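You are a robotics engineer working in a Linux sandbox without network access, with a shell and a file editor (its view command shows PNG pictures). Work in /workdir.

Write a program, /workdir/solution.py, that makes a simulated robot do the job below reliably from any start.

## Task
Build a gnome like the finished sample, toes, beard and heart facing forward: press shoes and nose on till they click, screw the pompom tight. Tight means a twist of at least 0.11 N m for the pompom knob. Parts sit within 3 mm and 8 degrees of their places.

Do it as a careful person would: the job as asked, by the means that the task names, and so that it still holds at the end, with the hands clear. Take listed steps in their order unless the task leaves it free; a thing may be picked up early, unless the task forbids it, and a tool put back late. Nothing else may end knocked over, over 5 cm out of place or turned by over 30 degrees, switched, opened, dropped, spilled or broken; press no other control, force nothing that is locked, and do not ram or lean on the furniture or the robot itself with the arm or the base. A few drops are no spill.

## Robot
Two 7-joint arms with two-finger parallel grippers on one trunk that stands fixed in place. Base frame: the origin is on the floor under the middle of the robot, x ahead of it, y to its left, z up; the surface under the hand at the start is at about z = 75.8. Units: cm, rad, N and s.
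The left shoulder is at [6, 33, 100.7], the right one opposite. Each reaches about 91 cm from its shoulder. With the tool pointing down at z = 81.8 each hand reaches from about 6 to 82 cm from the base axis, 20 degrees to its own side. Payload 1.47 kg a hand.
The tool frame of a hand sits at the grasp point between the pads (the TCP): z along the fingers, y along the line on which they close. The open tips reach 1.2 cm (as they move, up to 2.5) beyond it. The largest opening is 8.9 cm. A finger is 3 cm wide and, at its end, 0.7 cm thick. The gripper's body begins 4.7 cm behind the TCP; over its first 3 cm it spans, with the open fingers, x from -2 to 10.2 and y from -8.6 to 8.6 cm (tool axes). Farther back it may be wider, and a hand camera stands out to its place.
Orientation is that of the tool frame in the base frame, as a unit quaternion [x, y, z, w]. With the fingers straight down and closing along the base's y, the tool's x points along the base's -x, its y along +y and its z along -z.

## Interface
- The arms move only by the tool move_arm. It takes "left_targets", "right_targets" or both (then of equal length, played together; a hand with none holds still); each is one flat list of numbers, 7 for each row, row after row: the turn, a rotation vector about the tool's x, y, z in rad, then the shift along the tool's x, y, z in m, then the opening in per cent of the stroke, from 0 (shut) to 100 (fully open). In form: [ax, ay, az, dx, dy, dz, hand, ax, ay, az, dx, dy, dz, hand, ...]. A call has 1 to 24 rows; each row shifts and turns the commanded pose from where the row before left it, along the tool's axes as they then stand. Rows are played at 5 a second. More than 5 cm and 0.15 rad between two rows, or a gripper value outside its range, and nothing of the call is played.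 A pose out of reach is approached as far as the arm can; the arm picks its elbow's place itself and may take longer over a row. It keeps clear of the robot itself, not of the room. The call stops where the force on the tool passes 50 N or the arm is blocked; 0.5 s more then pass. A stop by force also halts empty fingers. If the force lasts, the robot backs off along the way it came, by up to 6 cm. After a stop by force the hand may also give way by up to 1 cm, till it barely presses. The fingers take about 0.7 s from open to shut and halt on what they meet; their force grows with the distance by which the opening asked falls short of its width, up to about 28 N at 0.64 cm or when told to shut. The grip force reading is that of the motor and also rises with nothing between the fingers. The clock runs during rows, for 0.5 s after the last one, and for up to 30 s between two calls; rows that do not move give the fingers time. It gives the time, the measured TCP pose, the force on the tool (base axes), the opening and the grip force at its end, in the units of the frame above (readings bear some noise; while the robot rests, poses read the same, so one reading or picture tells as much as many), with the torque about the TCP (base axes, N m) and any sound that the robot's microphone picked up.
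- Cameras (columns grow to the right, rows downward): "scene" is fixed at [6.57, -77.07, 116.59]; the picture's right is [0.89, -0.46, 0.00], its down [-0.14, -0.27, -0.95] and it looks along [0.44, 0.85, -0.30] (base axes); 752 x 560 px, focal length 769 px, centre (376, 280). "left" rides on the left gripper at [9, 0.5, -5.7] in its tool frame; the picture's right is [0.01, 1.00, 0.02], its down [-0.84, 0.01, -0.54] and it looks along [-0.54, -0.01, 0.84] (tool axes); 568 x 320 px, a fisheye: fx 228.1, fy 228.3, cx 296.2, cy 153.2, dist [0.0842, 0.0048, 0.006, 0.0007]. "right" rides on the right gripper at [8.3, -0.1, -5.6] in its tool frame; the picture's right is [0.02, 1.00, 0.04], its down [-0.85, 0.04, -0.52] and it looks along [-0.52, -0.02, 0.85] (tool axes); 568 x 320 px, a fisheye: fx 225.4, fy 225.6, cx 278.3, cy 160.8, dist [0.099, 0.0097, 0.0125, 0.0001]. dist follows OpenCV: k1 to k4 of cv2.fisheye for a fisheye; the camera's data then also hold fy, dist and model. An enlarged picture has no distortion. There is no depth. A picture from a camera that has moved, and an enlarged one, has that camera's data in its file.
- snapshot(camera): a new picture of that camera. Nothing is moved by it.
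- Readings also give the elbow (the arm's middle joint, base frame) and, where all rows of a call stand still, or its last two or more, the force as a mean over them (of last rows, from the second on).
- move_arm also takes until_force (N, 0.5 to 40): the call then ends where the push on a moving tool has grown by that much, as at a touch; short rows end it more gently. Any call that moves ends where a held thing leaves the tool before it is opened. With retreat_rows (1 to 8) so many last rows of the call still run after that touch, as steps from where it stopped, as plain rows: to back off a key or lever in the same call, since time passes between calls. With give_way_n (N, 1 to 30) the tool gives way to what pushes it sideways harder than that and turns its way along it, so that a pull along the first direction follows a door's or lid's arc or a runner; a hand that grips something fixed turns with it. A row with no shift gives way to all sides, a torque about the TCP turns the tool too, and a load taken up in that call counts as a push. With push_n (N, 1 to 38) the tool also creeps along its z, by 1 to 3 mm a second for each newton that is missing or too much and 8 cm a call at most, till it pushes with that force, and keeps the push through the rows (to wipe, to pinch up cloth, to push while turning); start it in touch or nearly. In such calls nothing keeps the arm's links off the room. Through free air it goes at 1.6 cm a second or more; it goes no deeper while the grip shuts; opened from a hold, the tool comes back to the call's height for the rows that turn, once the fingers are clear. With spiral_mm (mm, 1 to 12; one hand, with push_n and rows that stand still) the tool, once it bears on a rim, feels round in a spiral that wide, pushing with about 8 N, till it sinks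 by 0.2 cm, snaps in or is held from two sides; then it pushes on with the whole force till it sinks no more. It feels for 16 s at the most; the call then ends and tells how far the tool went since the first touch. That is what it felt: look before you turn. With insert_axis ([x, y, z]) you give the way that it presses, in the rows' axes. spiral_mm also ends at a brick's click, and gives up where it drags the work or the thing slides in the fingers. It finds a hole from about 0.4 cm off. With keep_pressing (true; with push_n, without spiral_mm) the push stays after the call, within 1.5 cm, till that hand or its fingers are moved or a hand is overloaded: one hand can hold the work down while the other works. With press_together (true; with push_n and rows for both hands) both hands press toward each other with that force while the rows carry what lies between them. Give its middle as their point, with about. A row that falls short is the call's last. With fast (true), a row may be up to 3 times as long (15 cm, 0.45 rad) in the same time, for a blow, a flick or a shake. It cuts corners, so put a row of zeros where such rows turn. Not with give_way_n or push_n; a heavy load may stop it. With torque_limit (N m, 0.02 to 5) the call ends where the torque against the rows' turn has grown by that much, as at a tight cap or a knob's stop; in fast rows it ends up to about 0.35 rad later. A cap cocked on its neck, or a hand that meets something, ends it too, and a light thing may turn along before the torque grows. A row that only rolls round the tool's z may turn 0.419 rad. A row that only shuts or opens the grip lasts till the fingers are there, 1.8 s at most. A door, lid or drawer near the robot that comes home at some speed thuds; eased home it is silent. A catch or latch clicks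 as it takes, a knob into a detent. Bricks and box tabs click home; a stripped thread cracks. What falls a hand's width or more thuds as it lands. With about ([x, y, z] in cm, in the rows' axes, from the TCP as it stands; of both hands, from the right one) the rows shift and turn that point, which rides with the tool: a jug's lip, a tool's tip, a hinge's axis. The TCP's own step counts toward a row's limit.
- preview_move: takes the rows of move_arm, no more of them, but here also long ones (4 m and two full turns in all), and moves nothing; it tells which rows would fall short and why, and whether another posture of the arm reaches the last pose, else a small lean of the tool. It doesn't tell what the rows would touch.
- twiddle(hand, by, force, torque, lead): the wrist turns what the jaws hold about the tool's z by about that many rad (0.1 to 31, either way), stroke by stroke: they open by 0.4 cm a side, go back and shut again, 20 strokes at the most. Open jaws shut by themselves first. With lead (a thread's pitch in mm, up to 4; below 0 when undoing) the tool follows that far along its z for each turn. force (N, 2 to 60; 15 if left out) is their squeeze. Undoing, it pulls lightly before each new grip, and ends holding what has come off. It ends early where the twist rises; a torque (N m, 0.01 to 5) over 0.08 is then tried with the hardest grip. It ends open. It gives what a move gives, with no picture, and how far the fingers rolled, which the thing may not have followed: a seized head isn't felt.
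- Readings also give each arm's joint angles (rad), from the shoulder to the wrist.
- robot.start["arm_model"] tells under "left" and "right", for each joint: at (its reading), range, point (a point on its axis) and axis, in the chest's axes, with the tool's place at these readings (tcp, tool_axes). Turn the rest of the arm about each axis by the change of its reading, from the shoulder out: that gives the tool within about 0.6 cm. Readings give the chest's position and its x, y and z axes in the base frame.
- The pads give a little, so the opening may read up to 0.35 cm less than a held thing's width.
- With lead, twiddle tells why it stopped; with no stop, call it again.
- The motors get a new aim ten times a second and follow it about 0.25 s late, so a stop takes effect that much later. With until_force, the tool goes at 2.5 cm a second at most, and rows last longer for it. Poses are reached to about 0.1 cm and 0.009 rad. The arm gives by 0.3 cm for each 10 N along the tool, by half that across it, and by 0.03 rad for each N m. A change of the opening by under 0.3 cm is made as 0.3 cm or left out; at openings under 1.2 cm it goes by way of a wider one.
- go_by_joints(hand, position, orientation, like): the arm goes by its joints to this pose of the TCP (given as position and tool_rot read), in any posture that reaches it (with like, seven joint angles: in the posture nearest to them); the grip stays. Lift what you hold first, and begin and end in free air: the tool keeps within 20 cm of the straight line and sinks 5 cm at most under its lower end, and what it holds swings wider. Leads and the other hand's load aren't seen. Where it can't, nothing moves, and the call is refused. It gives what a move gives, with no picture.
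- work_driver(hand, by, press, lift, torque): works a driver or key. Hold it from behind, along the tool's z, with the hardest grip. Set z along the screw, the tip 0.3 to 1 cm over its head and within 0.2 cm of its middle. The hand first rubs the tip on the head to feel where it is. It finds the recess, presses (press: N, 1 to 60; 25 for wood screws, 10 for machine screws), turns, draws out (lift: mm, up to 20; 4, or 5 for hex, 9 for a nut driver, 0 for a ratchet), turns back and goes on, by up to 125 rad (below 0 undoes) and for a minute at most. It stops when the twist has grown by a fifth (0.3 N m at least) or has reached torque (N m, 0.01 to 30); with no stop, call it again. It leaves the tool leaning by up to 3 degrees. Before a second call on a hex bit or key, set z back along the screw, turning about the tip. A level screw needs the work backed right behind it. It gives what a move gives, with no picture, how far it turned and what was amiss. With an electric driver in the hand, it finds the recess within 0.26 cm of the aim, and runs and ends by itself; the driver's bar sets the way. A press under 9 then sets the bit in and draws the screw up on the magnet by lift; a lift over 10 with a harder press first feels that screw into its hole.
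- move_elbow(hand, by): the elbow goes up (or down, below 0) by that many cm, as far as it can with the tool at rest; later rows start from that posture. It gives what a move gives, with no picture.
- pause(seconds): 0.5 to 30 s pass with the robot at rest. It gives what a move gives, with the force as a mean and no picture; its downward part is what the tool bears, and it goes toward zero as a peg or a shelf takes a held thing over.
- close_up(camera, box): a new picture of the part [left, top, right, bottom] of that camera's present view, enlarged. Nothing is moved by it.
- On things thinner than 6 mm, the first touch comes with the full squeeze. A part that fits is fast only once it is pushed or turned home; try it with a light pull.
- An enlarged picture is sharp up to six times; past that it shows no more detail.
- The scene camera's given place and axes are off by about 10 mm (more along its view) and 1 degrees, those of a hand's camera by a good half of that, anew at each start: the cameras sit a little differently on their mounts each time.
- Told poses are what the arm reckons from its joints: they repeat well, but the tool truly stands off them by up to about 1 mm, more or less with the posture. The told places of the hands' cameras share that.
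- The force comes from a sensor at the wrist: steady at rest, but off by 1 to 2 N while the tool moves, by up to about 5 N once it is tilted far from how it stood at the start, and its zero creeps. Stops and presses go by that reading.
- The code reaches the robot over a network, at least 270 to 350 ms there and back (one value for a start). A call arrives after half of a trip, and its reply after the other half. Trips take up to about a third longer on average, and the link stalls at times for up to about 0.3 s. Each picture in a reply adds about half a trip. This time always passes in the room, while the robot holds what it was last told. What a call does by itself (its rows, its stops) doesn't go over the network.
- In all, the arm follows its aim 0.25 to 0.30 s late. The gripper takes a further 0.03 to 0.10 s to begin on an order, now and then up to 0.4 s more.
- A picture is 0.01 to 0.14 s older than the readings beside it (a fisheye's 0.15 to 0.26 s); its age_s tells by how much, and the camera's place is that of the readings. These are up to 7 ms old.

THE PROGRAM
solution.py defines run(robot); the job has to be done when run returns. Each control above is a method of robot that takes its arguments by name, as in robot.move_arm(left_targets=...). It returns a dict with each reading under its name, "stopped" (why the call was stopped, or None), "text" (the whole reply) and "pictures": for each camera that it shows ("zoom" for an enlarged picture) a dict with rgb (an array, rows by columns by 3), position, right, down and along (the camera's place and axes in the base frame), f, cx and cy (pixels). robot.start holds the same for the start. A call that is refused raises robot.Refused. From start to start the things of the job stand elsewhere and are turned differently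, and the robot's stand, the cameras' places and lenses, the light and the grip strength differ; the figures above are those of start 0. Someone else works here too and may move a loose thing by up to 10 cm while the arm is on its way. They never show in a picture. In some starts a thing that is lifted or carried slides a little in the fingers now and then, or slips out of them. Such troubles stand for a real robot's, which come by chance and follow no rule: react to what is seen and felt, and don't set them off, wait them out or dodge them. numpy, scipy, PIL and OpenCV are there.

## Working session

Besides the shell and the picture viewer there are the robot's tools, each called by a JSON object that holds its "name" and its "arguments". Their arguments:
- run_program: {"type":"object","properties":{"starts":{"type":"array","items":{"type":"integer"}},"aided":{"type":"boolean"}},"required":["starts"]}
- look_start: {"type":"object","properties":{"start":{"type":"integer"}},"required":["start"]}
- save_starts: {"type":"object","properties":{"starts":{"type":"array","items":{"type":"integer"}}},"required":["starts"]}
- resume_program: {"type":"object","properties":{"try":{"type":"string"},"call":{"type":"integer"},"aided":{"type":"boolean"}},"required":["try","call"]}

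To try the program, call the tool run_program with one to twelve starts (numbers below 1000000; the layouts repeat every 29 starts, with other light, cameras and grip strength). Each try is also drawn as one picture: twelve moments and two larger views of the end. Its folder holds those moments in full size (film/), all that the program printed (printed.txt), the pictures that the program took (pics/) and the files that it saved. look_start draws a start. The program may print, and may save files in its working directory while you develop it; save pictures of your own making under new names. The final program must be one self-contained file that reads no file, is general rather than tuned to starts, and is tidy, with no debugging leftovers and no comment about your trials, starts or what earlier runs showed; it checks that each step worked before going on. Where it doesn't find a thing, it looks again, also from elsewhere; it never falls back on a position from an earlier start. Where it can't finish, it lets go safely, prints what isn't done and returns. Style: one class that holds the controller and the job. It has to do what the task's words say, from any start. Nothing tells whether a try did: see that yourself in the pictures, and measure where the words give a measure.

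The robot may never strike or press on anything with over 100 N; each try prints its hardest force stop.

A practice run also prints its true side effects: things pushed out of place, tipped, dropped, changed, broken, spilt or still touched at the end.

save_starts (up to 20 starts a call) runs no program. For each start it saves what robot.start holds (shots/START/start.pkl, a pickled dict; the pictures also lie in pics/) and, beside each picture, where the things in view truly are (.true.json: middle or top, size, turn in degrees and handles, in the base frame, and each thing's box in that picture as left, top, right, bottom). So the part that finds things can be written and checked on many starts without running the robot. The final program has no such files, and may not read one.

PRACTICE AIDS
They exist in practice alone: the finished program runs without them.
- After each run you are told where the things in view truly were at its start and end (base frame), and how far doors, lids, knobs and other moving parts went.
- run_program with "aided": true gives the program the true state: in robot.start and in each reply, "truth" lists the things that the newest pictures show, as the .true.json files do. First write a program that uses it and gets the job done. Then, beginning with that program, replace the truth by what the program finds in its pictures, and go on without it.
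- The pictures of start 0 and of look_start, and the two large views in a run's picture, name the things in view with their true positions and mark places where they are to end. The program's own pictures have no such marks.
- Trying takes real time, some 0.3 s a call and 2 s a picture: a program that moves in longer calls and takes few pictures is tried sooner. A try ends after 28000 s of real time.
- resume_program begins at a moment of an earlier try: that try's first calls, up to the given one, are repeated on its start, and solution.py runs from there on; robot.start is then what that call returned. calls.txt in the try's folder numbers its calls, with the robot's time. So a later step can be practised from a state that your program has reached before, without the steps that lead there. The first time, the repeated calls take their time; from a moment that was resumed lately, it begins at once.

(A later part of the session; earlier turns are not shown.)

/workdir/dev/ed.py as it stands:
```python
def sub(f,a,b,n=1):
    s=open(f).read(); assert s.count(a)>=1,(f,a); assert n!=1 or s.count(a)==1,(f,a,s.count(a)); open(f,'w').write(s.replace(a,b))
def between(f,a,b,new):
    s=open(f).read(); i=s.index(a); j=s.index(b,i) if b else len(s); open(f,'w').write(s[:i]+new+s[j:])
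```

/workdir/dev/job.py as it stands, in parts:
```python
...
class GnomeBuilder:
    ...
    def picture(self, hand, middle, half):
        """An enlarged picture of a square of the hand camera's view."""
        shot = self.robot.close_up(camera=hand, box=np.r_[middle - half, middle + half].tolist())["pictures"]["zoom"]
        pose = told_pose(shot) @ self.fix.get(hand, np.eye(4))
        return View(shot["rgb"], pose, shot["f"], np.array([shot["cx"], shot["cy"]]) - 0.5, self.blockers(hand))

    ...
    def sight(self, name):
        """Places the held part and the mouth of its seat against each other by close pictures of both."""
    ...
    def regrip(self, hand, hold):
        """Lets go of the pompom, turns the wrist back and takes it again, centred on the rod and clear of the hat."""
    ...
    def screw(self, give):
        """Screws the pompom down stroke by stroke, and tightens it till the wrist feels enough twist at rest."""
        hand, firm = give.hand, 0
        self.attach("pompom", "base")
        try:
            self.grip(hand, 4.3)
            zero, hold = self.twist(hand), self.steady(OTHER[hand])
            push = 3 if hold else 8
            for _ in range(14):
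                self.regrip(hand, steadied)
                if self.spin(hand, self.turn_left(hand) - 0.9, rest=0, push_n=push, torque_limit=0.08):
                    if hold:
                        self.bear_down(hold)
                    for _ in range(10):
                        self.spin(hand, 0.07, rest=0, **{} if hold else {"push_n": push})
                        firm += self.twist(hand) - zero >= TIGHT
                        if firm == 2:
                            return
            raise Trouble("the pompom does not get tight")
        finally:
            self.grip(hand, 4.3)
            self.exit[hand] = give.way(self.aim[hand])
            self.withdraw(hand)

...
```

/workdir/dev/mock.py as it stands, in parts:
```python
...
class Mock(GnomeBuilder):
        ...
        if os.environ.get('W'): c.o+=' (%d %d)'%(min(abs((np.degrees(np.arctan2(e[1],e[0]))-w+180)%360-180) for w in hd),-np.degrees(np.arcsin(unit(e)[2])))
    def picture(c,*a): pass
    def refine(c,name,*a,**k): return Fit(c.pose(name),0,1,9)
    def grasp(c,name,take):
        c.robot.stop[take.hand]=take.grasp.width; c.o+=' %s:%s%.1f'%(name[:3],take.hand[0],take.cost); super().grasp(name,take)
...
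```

```bash
cd /workdir/dev; python - <<'E'
from ed import *
sub('job.py','self.regrip(hand, steadied)','self.regrip(hand, hold)')
sub('mock.py','    def picture(c,*a): pass\n','    def picture(c,*a): pass\n    def sight(c,*a): pass\n')
E
(REDO=1 OMP_NUM_THREADS=1 python -u mock.py 8 > m0.txt 2>&1 &); OMP_NUM_THREADS=1 python -u mock.py 12 2>&1 | tail -3; sleep 15; tail -3 m0.txt; cat core.py
```

```text
12 sho:l0.2>1.4 t14'''' P14 sho:r0.4>1.2 t21'' P21 bod:r0.0>0.1 bea:r0.3>0.8 nos:l0.0>0.0 t-0 P-0 [>-0.3]B bea:l0.0>0.1' hea:r0.2>1.0' hat:r0.0>1.0 pom:l0.0>0.0 steady 441 calls 51s
8 sho:r2.5>4.4 t-14'' P-14 sho:r0.7>1.2 t21 P21 bod:r0.0>0.2 bea:l0.3>1.1 nos:r0.0>0.0 t-0 P-0 [>-0.1]B bea:l0.1>0.2' [ hea:r1.3'>2.9] hea:r0.3>1.5' hat:r0.5>1.1 pom:r0.5>0.5 steady REDO bea:r0.0 hea:r1.3' 536 calls 38s
"""Builds the gnome: finds the parts with the hand cameras, fits them one by one and checks each."""
from collections import Counter, namedtuple
from contextlib import suppress
from functools import lru_cache
from itertools import chain, product

import cv2
import numpy as np
from scipy import ndimage
from scipy.sparse import coo_matrix
from scipy.sparse.csgraph import connected_components
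from scipy.spatial import ConvexHull, cKDTree
from scipy.spatial.transform import Rotation

HANDS = ("left", "right")
OTHER = {"left": "right", "right": "left"}
UP = np.array([0.0, 0.0, 1.0])
rad = np.radians

def unit(v):
    v = np.asarray(v, float)
    return v / np.maximum(np.linalg.norm(v, axis=-1, keepdims=True), 1e-12)

def turn(vector):
    return Rotation.from_rotvec(vector).as_matrix()

def turn_of(matrix):
    return Rotation.from_matrix(matrix).as_rotvec()

def frame(position=(0, 0, 0), rotation=np.eye(3)):
    pose = np.eye(4)
    pose[:3, :3], pose[:3, 3] = rotation, position
    return pose

def shifted(pose, shift):
    return frame(shift) @ pose

def carry(pose, points):
    return np.asarray(points, float) @ pose[:3, :3].T + pose[:3, 3]

inverse = np.linalg.inv

def yawed(degrees):
    return turn([0, 0, rad(degrees)])

def yaw_of(pose):
    return np.degrees(np.arctan2(pose[1, 0], pose[0, 0]))

def pointing(heading, tilt=0.0, roll=0.0):
    return yawed(heading) @ turn([rad(roll), 0, 0]) @ turn([0, -rad(tilt), 0]) @ np.diag([-1.0, 1.0, -1.0])

def cross(a, b):
    return a[..., [1, 2, 0]] * b[..., [2, 0, 1]] - a[..., [2, 0, 1]] * b[..., [1, 2, 0]]

Arm = namedtuple("Arm", "at low high points axes tool side")

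def read_arm(start, hand):
    model, chest = start["arm_model"][hand], np.array(start["chest position"])
    limits = np.array(model["range"])
    axes = Rotation.from_matrix(np.array(model["tool_axes"]).T).as_matrix()
    return Arm(np.array(model["at"]), limits[:, 0], limits[:, 1], model["point"] + chest, unit(model["axis"]),
               frame(model["tcp"] + chest, axes), 1 if hand == "left" else -1)

def forward(arm, joints):
    joints = np.atleast_2d(joints)
    count = len(joints)
    rotation, shift = np.tile(np.eye(3), (count, 1, 1)), np.zeros((count, 3))
    points, axes = np.empty((count, 7, 3)), np.empty((count, 7, 3))
    for j in range(7):
        points[:, j], axes[:, j] = rotation @ arm.points[j] + shift, rotation @ arm.axes[j]
        skew, angle = np.cross(np.eye(3), arm.axes[j]), (joints[:, j] - arm.at[j])[:, None, None]
        rotation = rotation @ (np.eye(3) + np.sin(angle) * skew + (1 - np.cos(angle)) * (skew @ skew))
        shift = points[:, j] - rotation @ arm.points[j]
    tool = np.tile(np.eye(4), (count, 1, 1))
    tool[:, :3, :3], tool[:, :3, 3] = rotation @ arm.tool[:3, :3], rotation @ arm.tool[:3, 3] + shift
    return tool, points, axes

def solve_joints(arm, goals, joints, steps=30, relax=0.0):
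    joints = np.array(joints, float)
    for step in range(steps + 1):
        tool, points, axes = forward(arm, joints)
        error = np.hstack([(goals[:, :3, 3] - tool[:, :3, 3]) / 30,
                           turn_of(goals[:, :3, :3] @ tool[:, :3, :3].transpose(0, 2, 1))])
        miss = np.linalg.norm(error, axis=1)
        if step == steps:
            return joints, miss < 0.002
        jacobian = np.concatenate([cross(axes, tool[:, None, :3, 3] - points) / 30, axes], 2).transpose(0, 2, 1)
        drift = np.zeros_like(joints)
        if step < steps - 6:
            drift = relax * (np.maximum(arm.low + 0.5 - joints, 0) - np.maximum(joints - arm.high + 0.5, 0))
            drift[:, 2] -= 0.5 * relax * joints[:, 2]
            drift[:, 4] -= 0.1 * relax * joints[:, 4]
        gram = jacobian @ jacobian.transpose(0, 2, 1) + (0.0005 + 0.05 * miss)[:, None, None] * np.eye(6)
        wanted = error[..., None] - jacobian @ drift[..., None]
        change = drift + (jacobian.transpose(0, 2, 1) @ np.linalg.solve(gram, wanted))[..., 0]
        change /= np.maximum(np.abs(change).max(1, keepdims=True) / 0.5, 1)
        joints = np.clip(joints + change, arm.low + 0.02, arm.high - 0.02)

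def comfort(arm, joints):
    """How far a posture is from joint limits and from the stretched arm, in rad."""
    return np.minimum(np.minimum(joints - arm.low, arm.high - joints).min(-1), joints[..., 3] - 0.4)

def posture_for(arm, goals):
    """Elbow-up joint angles for each tool pose, and whether they reach it."""
    wrist = goals[:, :3, 3] - 24.7 * goals[:, :3, 2] - arm.points[0]
    joints = np.tile([0.0, 0.0, 0.0, 1.7, 0.0, 1.2, 0.0], (len(goals), 1))
    joints[:, 0] = -arm.side * np.arctan2(wrist[:, 1], wrist[:, 0])
    twist = forward(arm, joints)[0][:, :3, :3].transpose(0, 2, 1) @ goals[:, :3, :3]
    joints[:, 6] = -arm.side * np.arctan2(twist[:, 1, 0] - twist[:, 0, 1], twist[:, 0, 0] + twist[:, 1, 1])
    endless = arm._replace(low=np.r_[arm.low[:6], -99], high=np.r_[arm.high[:6], 99])
    joints = solve_joints(endless, goals, joints, 14, 0.5)[0]
    joints[:, 6] = (joints[:, 6] + np.pi) % (2 * np.pi) - np.pi
    return solve_joints(arm, goals, joints, 22, 0.6)

def fingertip(opening):
    """How far the fingertips reach beyond the TCP at this opening."""
    return np.sqrt(5.5 ** 2 - (opening / 2 - 0.894) ** 2) - 3.0

def hand_boxes(opening):
    """The hand as rounded boxes in the tool frame: centre, half sizes, radius."""
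    tip, y = fingertip(opening), opening / 2
    boxes = [(0, 0, -7, 1.4, 4.4, 1.5, 0.8), (0, 0, -10.5, 1.9, 4.2, 1.5, 1), (0, 0, -14, 1.7, 3, 1.5, 2),
             (-4.4, 0, -10, 1.25, 1.4, 2, 0), (9.2, 0, -8.2, 0.2, 0.4, 0.2, 1.6), (6, 0, -10.7, 2, 0.3, 1, 0.5)]
    for side in (-1, 1):
        boxes += [(0, side * (y + 0.33), tip - 1.9, 1.5, 0.33, 1.9, 0), (0, side * (y + 0.9), tip - 2.9, 0.85, 0.4, 2, 0),
                  (0, side * (y + 1), tip - 5.2, 0.7, 0.2, 0.6, 0.7), (0, side * (4.2 + 0.62 * y), -5.4 - 0.4 * y, 0.1, 0.8, 0.8, 0.8)]
    return np.array(boxes)

def arm_balls(tool, points, axes, side):
    """The arm's links as balls (x, y, z, radius), the wrist's first."""
    flange = [tool[:, :3, 3] - back * tool[:, :3, 2] for back in (17.5, 21, 24.7, 27)]
    centres = flange + [(flange[2] + points[:, 5]) / 2] + [points[:, 5] + side * k * axes[:, 4] for k in range(0, 31, 5)]
    centres += [points[:, 3], (points[:, 3] + points[:, 1]) / 2, points[:, 1], points[:, 1] - 11 * UP, points[:, 1] - 22 * UP]
    radii = [4.6, 4.3, 4.3, 4.3, 5.5] + [6] * 7 + [8] * 5
    return np.concatenate([np.stack(centres, 1), np.tile(radii, (len(tool), 1))[..., None]], 2)

def ball_gap(first, second):
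    """The least gap between each set of balls in `first` and the balls in `second`."""
    gap = np.linalg.norm(first[:, :, None, :3] - second[..., None, :, :3], axis=-1)
    return (gap - first[:, :, None, 3] - second[..., None, :, 3]).min((1, 2), initial=99)

View = namedtuple("View", "rgb pose f centre covers", defaults=[()])

def project(view, points):
    local = (np.asarray(points, float) - view.pose[:3, 3]) @ view.pose[:3, :3]
    return local[..., :2] / np.maximum(local[..., 2:], 1e-3) * view.f + view.centre

def rays(view, pixels):
    flat = (np.asarray(pixels, float) - view.centre) / view.f
    return unit(np.concatenate([flat, np.ones(flat.shape[:-1] + (1,))], -1) @ view.pose[:3, :3].T)

def told_pose(picture):
    axes = np.array([picture["right"], picture["down"], picture["along"]]).T
    return frame(picture["position"], Rotation.from_matrix(axes).as_matrix())

def nudge(values):
    return frame(values[3:6], turn(values[:3]))

def meet(origins, directions, track, count):
    """The point nearest to each bundle of rays."""
    across = np.eye(3) - directions[:, :, None] * directions[:, None, :]
    lhs, rhs = np.tile(1e-9 * np.eye(3), (count, 1, 1)), np.zeros((count, 3, 1))
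    np.add.at(lhs, track, across)
    np.add.at(rhs, track, across @ origins[..., None])
    return np.linalg.solve(lhs, rhs)[..., 0]

def feature_tracks(views, table):
    sift = cv2.SIFT_create(1200, contrastThreshold=0.02, enable_precise_upscale=True)
    found = []
    for view in views:
        keys, codes = sift.detectAndCompute(cv2.cvtColor(view.rgb, cv2.COLOR_RGB2GRAY), None)
        found.append((np.array([k.pt for k in keys]).reshape(-1, 2), codes))
    first = np.cumsum([0] + [len(pixels) for pixels, _ in found])
    owner = np.repeat(np.arange(len(views)), np.diff(first))
    pixels = np.vstack([pixels for pixels, _ in found])
    sight = np.vstack([rays(view, pixels) for view, (pixels, _) in zip(views, found)])
    origin = np.array([view.pose[:3, 3] for view in views])[owner]
    reach = (table - origin[:, 2]) / np.minimum(sight[:, 2], -1e-3)
    ground = origin + reach[:, None] * sight
    links = []
    for i in range(len(views)):
        for j in range(i):
            if min(len(found[i][0]), len(found[j][0])) < 2:
                continue
            pairs = cv2.BFMatcher().knnMatch(found[i][1], found[j][1], k=2)
            links += [(first[i] + a.queryIdx, first[j] + a.trainIdx) for a, b in pairs if a.distance < 0.75 * b.distance]
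    links = np.array(links).reshape(-1, 2)
    links = links[(np.linalg.norm(ground[links[:, 0]] - ground[links[:, 1]], axis=1) < 4) & (reach[links].max(1) < 90)]
    graph = coo_matrix((np.ones(len(links)), links.T), shape=(len(owner),) * 2)
    label = connected_components(graph, directed=False)[1]
    size = np.bincount(label)
    distinct = np.bincount(np.unique(label * len(views) + owner) // len(views))
    keep = ((size >= 2) & (size == distinct))[label]
    return owner[keep], pixels[keep], np.unique(label[keep], return_inverse=True)[1]

def calibrate(views, table):
    owner, pixels, track = feature_tracks(views, table)
    count = track.max() + 1
    focal, centre = np.array([v.f for v in views])[owner], np.array([v.centre for v in views])[owner]
    local = unit(np.c_[(pixels - centre) / focal[:, None], np.ones(len(owner))])
    spread = np.r_[[0.01] * 3, 0.4, 0.4, 1.0, np.tile([0.0007] * 3 + [0.04] * 3, len(views))]
    def misses(x):
        change = (x * spread).reshape(-1, 6)
        poses = np.array([v.pose @ nudge(change[0]) @ nudge(c) for v, c in zip(views, change[1:])])[owner]
        sight = (poses[:, :3, :3] @ local[..., None])[..., 0]
        points = meet(poses[:, :3, 3], sight, track, count)
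        return (unit(points[track] - poses[:, :3, 3]) - sight) * focal[:, None], points
    x = np.zeros(len(spread))
    for scale in (8, 4, 2, 1, 0.6, 0.5, 0.5):
        miss = misses(x)[0]
        worst = np.zeros(count)
        np.maximum.at(worst, track, np.linalg.norm(miss, axis=1))
        weight = (1 / (1 + (worst / scale) ** 2) / max(scale, 0.5))[track, None]
        slope = np.array([((misses(x + 1e-3 * e)[0] - miss) * weight).ravel() / 1e-3 for e in np.eye(len(x))])
        x -= np.linalg.solve(slope @ slope.T + np.eye(len(x)), slope @ (miss * weight).ravel() + x)
    return nudge(x[:6] * spread[:6]), misses(x)[1][worst < 1]
```

```bash
cd /workdir && cd dev && cat mk.sh && wc -l *.py
```

```text
#!/bin/sh
cd /workdir/dev; cat core.py vis.py geo.py det.py job.py "$@" > ../solution.py
   108 aid.py
   217 core.py
   132 det.py
    27 drop.py
     1 drops.py
   414 e1.py
    52 e10.py
    87 e11.py
    76 e12.py
    24 e13.py
    74 e14.py
    21 e2.py
   283 e3.py
    31 e5.py
   222 e6.py
    48 e7.py
    17 e8.py
    71 e9.py
     4 ed.py
   147 geo.py
  1111 job.py
    87 ld.py
    16 mini.py
    12 mkreplay.py
    16 mkres.py
    72 mock.py
     5 rundev.py
    16 st.py
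     1 stop.py
     9 t_340.py
    15 t_carve.py
    23 t_col.py
    22 t_det.py
     6 t_dev.py
     8 t_dev2.py
    18 t_hole.py
    17 t_hop.py
    27 t_id.py
    36 t_meet.py
    17 t_plan.py
    17 t_pom.py
    15 t_refit.py
     6 t_refit2.py
    25 t_right.py
    11 t_route.py
     3 t_s.py
    12 t_scr.py
    38 t_shape.py
    13 t_shape2.py
    25 t_sup.py
    22 t_sup2.py
   176 vis.py
    21 x1.py
    22 x2.py
    15 x3.py
     2 x4.py
    23 x5.py
  4036 total
```

```bash
cd /workdir/dev && sed -n 1,420p job.py
```

```text
LEVER = np.array([55, 55, 35, 45, 25, 28, 12])
LEAN_BACK = np.array([0, -0.3, 0, 0, 0, 0, 0])
TOUR = [(-20, 36, -45, 30, 0), (-22, 12, 35, 42, 0), (-11, 2, 100, 10, 10), (-13, 12, 165, 0, 0),
        (8, 10, 180, 5, -15), (8, 34, 200, 8, 15), (-14, 38, 190, 0, 0), (-8, 28, 265, 22, -10)]
THINGS = ("base", "sample", "hat", "body", "beard", "heart", "pompom", "nose", "shoe1", "shoe2", "stand")
CLICKING = {"shoe1", "shoe2", "nose"}
FEELING = [yawed(137.5 * k) @ (0.095 * k ** 0.5, 0, 0) for k in range(14)]
SPARE = 1.8
TIGHT = 0.16
REFITS = 5
OFF_HEART = backed(4.5)
OFF_SEAT = backed(7)
OFF_TABLE = backed(5, 3)
ON_BACK = [frame(rotation=turn([0, -rad(pitch), 0])) @ frame((2.8, 0, -rim)) for pitch, rim in ((65, 0.2), (90, 1.3))]
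UPRIGHT = {"beard": (0.6, 0, 0.8), "heart": (-1, 0, 0)}
Reach = namedtuple("Reach", "cost hand grasp pose way joints before", defaults=[None] * 4)

def cheapest(reaches):
    return min(reaches, key=lambda reach: reach.cost, default=None)

def holds(grasps, hands=HANDS):
    return [Reach(grasp.cost, hand, grasp) for hand in hands for grasp in grasps]

def host(name):
    return "beard" if name == "nose" else "base"

class Trouble(Exception):
    """A step did not go as planned."""

class OutOfReach(Trouble):
    """An arm did not get to where it was sent."""

class Lost(Trouble):
    """A thing is nowhere to be seen."""

class Moved(Trouble):
    """A thing is not where it was."""

class Refusal(Trouble):
    """The robot refused a call."""

class GnomeBuilder:
    def __init__(self, robot):
        self.robot, self.state = robot, robot.start
        self.arm = {hand: read_arm(robot.start, hand) for hand in HANDS}
        self.aim = {hand: self.tool(hand) for hand in HANDS}
        self.exit = dict(self.aim)
        self.opening = dict.fromkeys(HANDS, FULL)
        self.lens = {hand: robot.start["pictures"][hand] for hand in HANDS}
        self.mount = {hand: inverse(self.tool(hand)) @ told_pose(self.lens[hand]) for hand in HANDS}
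        self.fix, self.edge, self.chance = {}, {}, np.random.default_rng(0)
        self.table = self.floor = TABLE
        self.parent = dict.fromkeys(THINGS)
        self.local, self.taken = dict.fromkeys(THINGS, NOWHERE), {}
        self.clutter, self.bench, self.watcher = np.zeros((0, 3)), None, None
        self.faults, self.surveyed, self.snags = Counter(), False, {hand: [] for hand in HANDS}
        self.swell, self.clicks, self.clicked, self.done = {}, 0, set(), set()

    # ---- what is where

    def tool(self, hand):
        return frame(self.state[hand + "_position"], Rotation.from_quat(self.state[hand + "_tool_rot"]).as_matrix())

    def joints(self, hand):
        return np.array(self.state[hand + "_joint angles"])

    def width(self, hand):
        return self.state[hand + "_grip_width"]

    def force(self, hand):
        return np.array(self.state[hand + "_contact_force"])

    def twist(self, hand):
        return -self.tool(hand)[:3, 2] @ self.state[hand + "_ft_torque"]

    def pads(self, hand):
        """The tool's frame, moved to where the fingers hold things."""
        return self.tool(hand) @ frame((0, 0, fingertip(self.width(hand)) - 0.8))

    def pose(self, name):
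        if name is None or name in HANDS:
            return self.tool(name) if name else np.eye(4)
        return self.pose(self.parent[name]) @ self.local[name]

    def attach(self, name, parent, pose=None):
        self.local[name] = inverse(self.pose(parent)) @ (self.pose(name) if pose is None else pose)
        self.parent[name] = parent

    def missing(self):
        return [name for name in THINGS if kind(name) in LOOKS and self.parent[name] is None and np.allclose(self.local[name], NOWHERE)]

    def family(self, name):
        """The thing and all that rides on it."""
        return [name] + [member for child in THINGS if self.parent[child] == name for member in self.family(child)]

    def load(self, hand):
        return self.family(hand)[1:]

    def others(self, *names):
        return [thing for thing in THINGS if not any(thing in self.family(name) for name in names)]

    def pieces(self, names, origin=None):
        back = inverse(self.pose(origin))
        return [moved(piece, back @ self.pose(name)) for name in names for piece in SHAPES[kind(name)]]

    def solids(self, names):
        return self.pieces(names) + [moved(piece, self.pose(name)) for name in names for piece in BULK.get(name, [])]

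    def surface(self, names, origin=None):
        back = inverse(self.pose(origin))
        return np.vstack([np.zeros((0, 3))] + [carry(back @ self.pose(name), SKINS[kind(name)]) for name in names])

    def obstacles(self, *without):
        return cKDTree(np.vstack([self.clutter, self.surface(self.others(*without))]))

    def seat(self, name):
        return self.pose(host(name)) @ SEATS[name]

    def seated(self, name):
        """The right pose for the part that is nearest to its present one."""
        off, period = inverse(self.seat(name)) @ self.pose(name), 360 / SYMMETRY[kind(name)]
        return self.seat(name) @ frame(rotation=yawed(yaw_of(off) if period < 90 else period * round(yaw_of(off) / period)))

    def height(self, name):
        """How far the part is short of its seat."""
        return (inverse(self.seat(name)) @ self.pose(name))[2, 3]

    def engaged(self, name):
        """Whether the part is on its peg or rod, or in its hole."""
        if name not in SEATS:
            return False
        x, y, height = (inverse(self.seat(name)) @ self.pose(name))[:3, 3]
        return np.hypot(x, y) < 0.7 and -1 < height < ENTRIES[kind(name)] - 0.3

    def fallen(self, name):
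        return self.parent[name] is None and kind(name) in ROLLING_GRASPS and self.pose(name)[2, 2] < 0.94

    def on_stand(self, name):
        return name == "beard" and self.parent[name] is None and self.pose(name)[2, 3] > self.table + 6

    def holding(self, name, pose):
        """The tool pose that brings the held part to that pose."""
        return pose @ inverse(self.local[name])

    # ---- moving

    def call(self, control, **arguments):
        try:
            self.state = getattr(self.robot, control)(**arguments)
        except self.robot.Refused as refusal:
            raise Refusal(refusal)
        self.clicks += "snap" in str(self.state.get("heard"))
        return self.state["stopped"]

    def check_grips(self):
        for hand in HANDS:
            if self.load(hand) and (self.width(hand) < 0.25 or "(%s hand): the held thing left" % hand in str(self.state["stopped"])):
                name = self.load(hand)[0]
                self.attach(name, None, NOWHERE)
                raise Trouble("the %s slipped out" % kind(name))

    def play(self, hand, rows, goal, rest=1, **options):
        """Plays rows that lead to the goal; tells whether a limit among the options ended them."""
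        rows, stopped = [[*row, 100 * self.opening[hand] / FULL] for row in rows + [[0] * 6] * rest], None
        while rows and not stopped:
            stopped = self.call("move_arm", **{hand + "_targets": np.ravel(rows[:24]).tolist()}, **options)
            del rows[:24]
        short = np.linalg.norm((goal - self.tool(hand))[:3, 3]) > 0.8 + 0.15 * np.linalg.norm(self.force(hand))
        self.aim[hand] = self.tool(hand) if stopped or short or "push_n" in options else goal
        if stopped:
            self.aim[OTHER[hand]] = self.tool(OTHER[hand])
        self.check_grips()
        if short and not stopped:
            self.snags[hand].append(self.joints(hand))
        if (stopped or short) and not options:
            raise Trouble(stopped) if stopped else OutOfReach("the %s arm falls short" % hand)
        return bool(stopped or short)

    def move(self, hand, goal, step=2.5, **options):
        """A straight move of the tool."""
        begin = self.aim[hand]
        shift, twist = (goal - begin)[:3, 3] @ begin[:3, :3], turn_of(begin[:3, :3].T @ goal[:3, :3])
        count = int(np.ceil(max(np.linalg.norm(shift) / step, np.linalg.norm(twist) / 0.12, 1e-6)))
        return self.play(hand, [[*twist / count, *shift / count / 100 @ turn(twist * k / count)] for k in range(count)], goal, **options)

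    def settle(self, hand, goal):
        """Moves to the goal and works off what the joints fall short by, at the held part if there is one."""
        point = self.local[self.load(hand)[0]][:3, 3] if self.load(hand) else np.zeros(3)
        self.glide(hand, goal)
        for _ in range(3):
            miss = carry(goal, point) - carry(self.tool(hand), point)
            if np.linalg.norm(miss) < 0.06:
                break
            self.move(hand, shifted(self.aim[hand], 0.7 * miss))

    def glide(self, hand, goal):
        """A straight move that gives up when the hand keeps meeting something."""
        if all(self.move(hand, goal, step=1, rest=0, until_force=limit) for limit in (8, 8, 11, 15)):
            self.snags[hand].append(self.joints(hand))
            raise Trouble("something is in the %s hand's way" % hand)

    def feed(self, hand, goal, limit, step=0.2, depth=np.inf):
        """Steps toward the goal, giving way sideways, till the push or the depth is reached or a click is heard; gives the push."""
        begin, start, zero, clicks = self.aim[hand], self.tool(hand), self.force(hand), self.clicks
        way, aside = (goal - begin)[:3, 3], np.zeros(3)
        for share in np.linspace(0, 1, 2 + int(np.linalg.norm(way) / step))[1:]:
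            self.move(hand, shifted(begin, share * way + aside), rest=0)
            push = (zero - self.force(hand)) @ unit(way)
            if push > limit or self.clicks > clicks or (self.tool(hand) - start)[:3, 3] @ unit(way) > depth:
                break
            aside = np.clip(aside + 0.025 * (self.force(hand) - zero + push * unit(way)), -0.4, 0.4)
        return push

    def ease(self, hand):
        """Stops pushing."""
        self.move(hand, frame(self.tool(hand)[:3, 3], self.aim[hand][:3, :3]))

    def grip(self, hand, opening):
        self.opening[hand] = min(opening, FULL)
        self.play(hand, [], self.aim[hand])
        return self.width(hand)

    def posed(self, hand, joints):
        """The tool's poses in these postures, with the hand (7) and the arm as rough balls."""
        tools, points, axes = forward(self.arm[hand], joints)
        return tools, np.concatenate([place_balls(tools, ROUGH_HAND), arm_balls(tools, points, axes, self.arm[hand].side)], 1)

    def body_gap(self, hand, balls):
        """The least gap from the posed arm to the other arm, and from its hand to its own upper arm."""
        neighbour = self.posed(OTHER[hand], self.joints(OTHER[hand]))[1][0]
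        neighbour[19:22, 3] += 5.5
        return np.minimum(ball_gap(balls, neighbour), ball_gap(balls[:, :7], balls[:, 19:]))

    def clearance(self, hand, joints, tree):
        """The least gap between the arm, with what it holds, and all else, in each posture."""
        tools, balls = self.posed(hand, joints)
        load = thinned(self.surface(self.load(hand), hand), 1.0)
        fine = np.vstack([*hand_balls(round(self.width(hand), 1)), np.c_[load, np.full(len(load), 0.3)]])
        return np.minimum(room(np.concatenate([place_balls(tools, fine), balls[:, 7:19]], 1), tree, self.floor), self.body_gap(hand, balls))

    def clear_to(self, hand, goal):
        """Whether the short straight way to the goal is free and within reach."""
        (joints,), (reached,) = solve_joints(self.arm[hand], goal[None], [self.joints(hand)], 12)
        gaps = self.clearance(hand, np.linspace(self.joints(hand), joints, 4), self.obstacles(hand))
        return reached and comfort(self.arm[hand], joints) > 0.03 and gaps.min() > min(gaps[0] - 0.2, 1.2)

    def route(self, hand, goal):
        """Joint-space way points to the goal posture that keep clear of everything."""
        arm, here, tree = self.arm[hand], self.joints(hand), self.obstacles(hand)
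        ends = np.array([here, goal])
        gaps = self.clearance(hand, ends, tree) - 0.3

        def clear(way, margin):
            path = np.vstack([np.linspace(a, b, 2 + int(np.abs((b - a) * LEVER).sum() / margin)) for a, b in zip(way, way[1:])])
            gone = np.cumsum(np.r_[0, np.abs(np.diff(path, axis=0) * LEVER).sum(1)]) * margin / 50
            need = np.minimum(np.minimum(gaps[0] + gone, gaps[1] + gone[-1] - gone), margin)
            return all((self.clearance(hand, path[::skip], tree) >= need[::skip]).all() for skip in (12, 4, 1))

        lifted = solve_joints(arm, backed(6, 10)(forward(arm, ends)[0]), ends, 8)[0]
        low = np.maximum(arm.low + 0.1, [-9, -1.05, -9, -9, -9, -9, -9])
        for near, margin in ((ends, 2.5), (lifted, 2.5), (lifted, 1.2)):
            ways = []
            for scale in np.linspace(0.15, 1.1, 400):
                vias = near + self.chance.uniform(0, 0.35, (2, 1)) * (near[::-1] - near) + scale * self.chance.normal(LEAN_BACK, 0.2, (2, 7))
                ways.append([here, *np.clip(vias, low, arm.high - 0.1), goal])
            lengths = np.linalg.norm(np.diff(forward(arm, np.vstack(ways))[0][:, :3, 3].reshape(-1, 4, 3), axis=1), axis=2)
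            lengths += 0.3 * np.linalg.norm(np.diff(ways, axis=1) * LEVER, axis=2)
            for way in [ends] + [ways[k] for k in lengths.sum(1).argsort()]:
                if clear(way, margin):
                    return way
        raise Trouble("no clear way for the %s arm" % hand)

    def travel(self, hand, goal, posture=None):
        """Goes through free air to the goal, in a posture like the given one; short legs keep the arm on its route."""
        arm, self.watcher = self.arm[hand], None
        (posture,), (reached,) = posture_for(arm, goal[None]) if posture is None else solve_joints(arm, goal[None], [posture], 15)
        if not reached:
            raise Trouble("out of the %s arm's reach" % hand)
        way = self.route(hand, posture)
        hops = [q for a, b in zip(way, way[1:]) for q in np.linspace(a, b, 2 + int(max(np.abs(b - a) @ LEVER / 90, *np.abs(b - a))))[1:]]
        for pose, joints in zip([*forward(arm, np.array(hops))[0][:-1], goal], hops):
            try:
                self.hop(hand, pose, joints)
            finally:
                self.exit[hand] = self.aim[hand]

    def hop(self, hand, pose, joints):
        """One leg of a route; where the robot will not go by its joints, the hand feels its way along the same line."""
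        try:
            stopped = self.call("go_by_joints", hand=hand, position=pose[:3, 3].tolist(), like=joints.tolist(),
                                orientation=Rotation.from_matrix(pose[:3, :3]).as_quat().tolist())
        except Refusal:
            for via in [*forward(self.arm[hand], np.linspace(self.joints(hand), joints, 5)[1:-1])[0], pose]:
                self.glide(hand, via)
            return
        self.aim[hand] = self.tool(hand) if stopped else pose
        self.check_grips()
        if stopped:
            raise Trouble(stopped)

    def withdraw(self, hand):
        """Takes the hand back to free air the way it came."""
        try:
            if np.linalg.norm((self.aim[hand] - self.tool(hand))[:3, 3]) > 0.5:
                self.ease(hand)
            if not np.allclose(self.aim[hand], self.exit[hand]):
                self.move(hand, self.exit[hand], step=1.2, rest=0)
        except OutOfReach:
            self.exit[hand] = self.aim[hand]

    def park(self, hand):
        side = self.arm[hand].side
        rest = frame([30, 44 * side, self.table + 36], pointing(-90 * side))
        self.withdraw(hand)
        if np.linalg.norm(self.tool(hand) - rest) > 2:
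            self.travel(hand, rest)

    # ---- looking

    def blockers(self, hand):
        """What of the robot may hide something from the hand's camera."""
        other = OTHER[hand]
        links = map(ball_blocker, self.posed(other, self.joints(other))[1][0, 7:20])
        return [*hand_blockers(self.tool(hand), self.width(hand))[6:], *hand_blockers(self.tool(other), self.width(other)), *links]

    def picture(self, hand, middle, half):
        """An enlarged picture of a square of the hand camera's view."""
        shot = self.robot.close_up(camera=hand, box=np.r_[middle - half, middle + half].tolist())["pictures"]["zoom"]
        pose = told_pose(shot) @ self.fix.get(hand, np.eye(4))
        return View(shot["rgb"], pose, shot["f"], np.array([shot["cx"], shot["cy"]]) - 0.5, self.blockers(hand))

    def look(self, hand, points, margin):
        """An enlarged picture that holds the points with that margin, as far as the lens sees."""
        lens, camera = self.lens[hand], self.tool(hand) @ self.mount[hand] @ self.fix[hand]
        local = carry(inverse(camera), points)
        angle = np.arctan2(np.hypot(local[:, 0], local[:, 1]), local[:, 2])
        bent = angle * np.polyval([*lens["dist"][::-1], 1], angle ** 2)
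        pixels = unit(local[:, :2]) * bent[:, None] * lens["f"] + [lens["cx"], lens["cy"]]
        pad, size = lens["f"] * margin / np.linalg.norm(local, axis=1, keepdims=True), np.array(lens["rgb"].shape[1::-1])
        low, high = np.clip((pixels - pad).min(0), 0, size), np.clip((pixels + pad).max(0), 0, size)
        half = np.clip((high - low).max() / 2, 35, 150)
        return self.picture(hand, np.clip((low + high) / 2, half, size - half), half)

    def look_twice(self, hand, name):
        """Pictures of the thing from either side of where the hand is, as far as there is room."""
        middle, points, views = self.aim[hand], self.surface(self.family(name)), []
        depth = carry(inverse(middle), points)[:, 2]
        points = points[depth > min(-2, np.median(depth))]
        for stand in [stand if self.clear_to(hand, stand) else middle for stand in (middle @ frame((0, -3, 0)), middle @ frame((0, 3, 0)))]:
            self.move(hand, stand)
            views.append(self.look(hand, points, 1.5))
        self.move(hand, middle, rest=0)
        return views

    def look_together(self, hand, points, margin):
        """The hand's picture of the points, and the other hand's if it is watching."""
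        views = [self.look(hand, points, margin)]
        if self.watcher is not None:
            view = self.look(OTHER[hand], points, margin)
            views.append(view._replace(pose=shifted(view.pose, self.watcher)))
        return views

    def watch(self, hand, names, points, headings, elevation=40):
        """Takes the empty hand to where it sees these points of the things, if it can along one of the headings."""
        covers, tools, costs = self.solids(self.others(*names)) + self.blockers(hand)[8:], [], []
        for heading, slant, distance in product(range(0, 360, 20), (65, 50, 35, 15), (22, 30, 40)):
            eye, rotation = points.mean(0) - distance * pointing(heading, slant)[:, 2], pointing(heading, slant - 42)
            aside = min(abs((heading - wanted + 180) % 360 - 180) for wanted in headings)
            tools.append(frame(eye - rotation @ self.mount[hand][:3, 3], rotation))
            unseen = hidden(eye, points, covers) | (unit(points - eye) @ pointing(heading, slant - 5)[:, 2] < 0.9)
            costs.append(8 * unseen.mean() + aside / 25 + abs(90 - slant - elevation) / 25 + distance / 25)
        awkward, joints = self.run_cost(hand, np.array(tools), np.array(tools), FULL, self.obstacles())
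        balls = self.posed(hand, joints)[1]
        costs = costs + awkward + 4 * penalty(self.body_gap(hand, balls) - 6, 5) + 4 * penalty(room(balls[:, :19], self.obstacles(), self.floor) - 1, 4)
        if costs.min() == np.inf:
            raise Trouble("the %s hand gets no sight of the %s" % (hand, kind(names[0])))
        self.grip(hand, FULL)
        self.travel(hand, tools[costs.argmin()], joints[costs.argmin()])
        self.move(hand, self.aim[hand], rest=0)

    def post_watcher(self, name):
        """Has the free hand watch the held part from the side, with its camera placed against the part."""
        holder = self.parent[name]
        hand, pads = OTHER[holder], self.pads(holder)
        across = yaw_of(pads @ frame(rotation=yawed(90)))
        self.watch(hand, [name], carry(self.pose(name), np.outer([-0.5, -0.3, 0, 0.5, SKINS[kind(name)][:, 2].max()], UP)), [across, across + 180], 30)
        fit = self.refine(name, [self.look(hand, self.surface(self.family(name)), 1.5)], [0.04] * 3 + [0.2] * 3 + [0.01], pads)
        if fit.support > 0.6:
            self.watcher = (pads - fit.pose @ inverse(self.pose(name)) @ pads)[:3, 3]

    def covered(self, views, *names):
        """The views with all else as what may hide these things."""
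        others = self.solids(self.others(*names, *self.missing())) + [moved(piece, self.pose("heart")) for piece in BULK["heart"]]
        return [view._replace(covers=view.covers + others) for view in views]

    def refine(self, name, views, spread, about, swell=0.0, guesses=()):
        """Fits the thing to the views near where it is thought to be; if it is not there, farther off and near the guesses."""
        shape, views = self.pieces(self.family(name), name), self.covered(views, name)
        best, guesses = fit_pose(shape, self.pose(name), views, spread, about, swell), chain([self.pose(name)], guesses)
        while best.support < 0.78 and (guess := next(guesses, None)) is not None:
            fit = fit_pose(shape, guess, views, np.r_[2.5 * np.array(spread[:6]), spread[6]], about, swell)
            best = fit if fit.support > best.support + 0.07 else best
        return best

    def turned_round(self, name, views):
        """Yields the likeliest pose of the base, or of a part on it, that may have turned where it is."""
        if "base" in (name, self.parent[name]) and SYMMETRY[kind(name)] < 3:
            poses = [self.pose("base") @ SEATS.get(name, np.eye(4)) @ frame(rotation=yawed(yaw)) for yaw in range(0, 360, 6)]
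            yield likeliest(self.covered(views, name), self.pieces(self.family(name), name), poses)[0]

    def measure(self, name, views):
        """Places the thing anew by the views and tells how well they show it; one that they hardly show stays as it is."""
        turning = 0.001 if SYMMETRY[kind(name)] > 2 and not self.fallen(name) else 0.03 if name == "base" else 0.08
        leaning = 0.02 if self.parent[name] in HANDS or name == "heart" else 0.003
        if name == "base":
            self.attach(name, None, frame(self.pose(name)[:3, 3], yawed(yaw_of(self.pose(name)))))
        about = self.pose(name) if self.parent[name] else frame(self.surface([name]).mean(0))
        fit = self.refine(name, views, [leaning, leaning, turning, 0.3, 0.3, 0.15, 0.01], about, guesses=self.turned_round(name, views))
        if fit.length < 3:
            return 0.0
```

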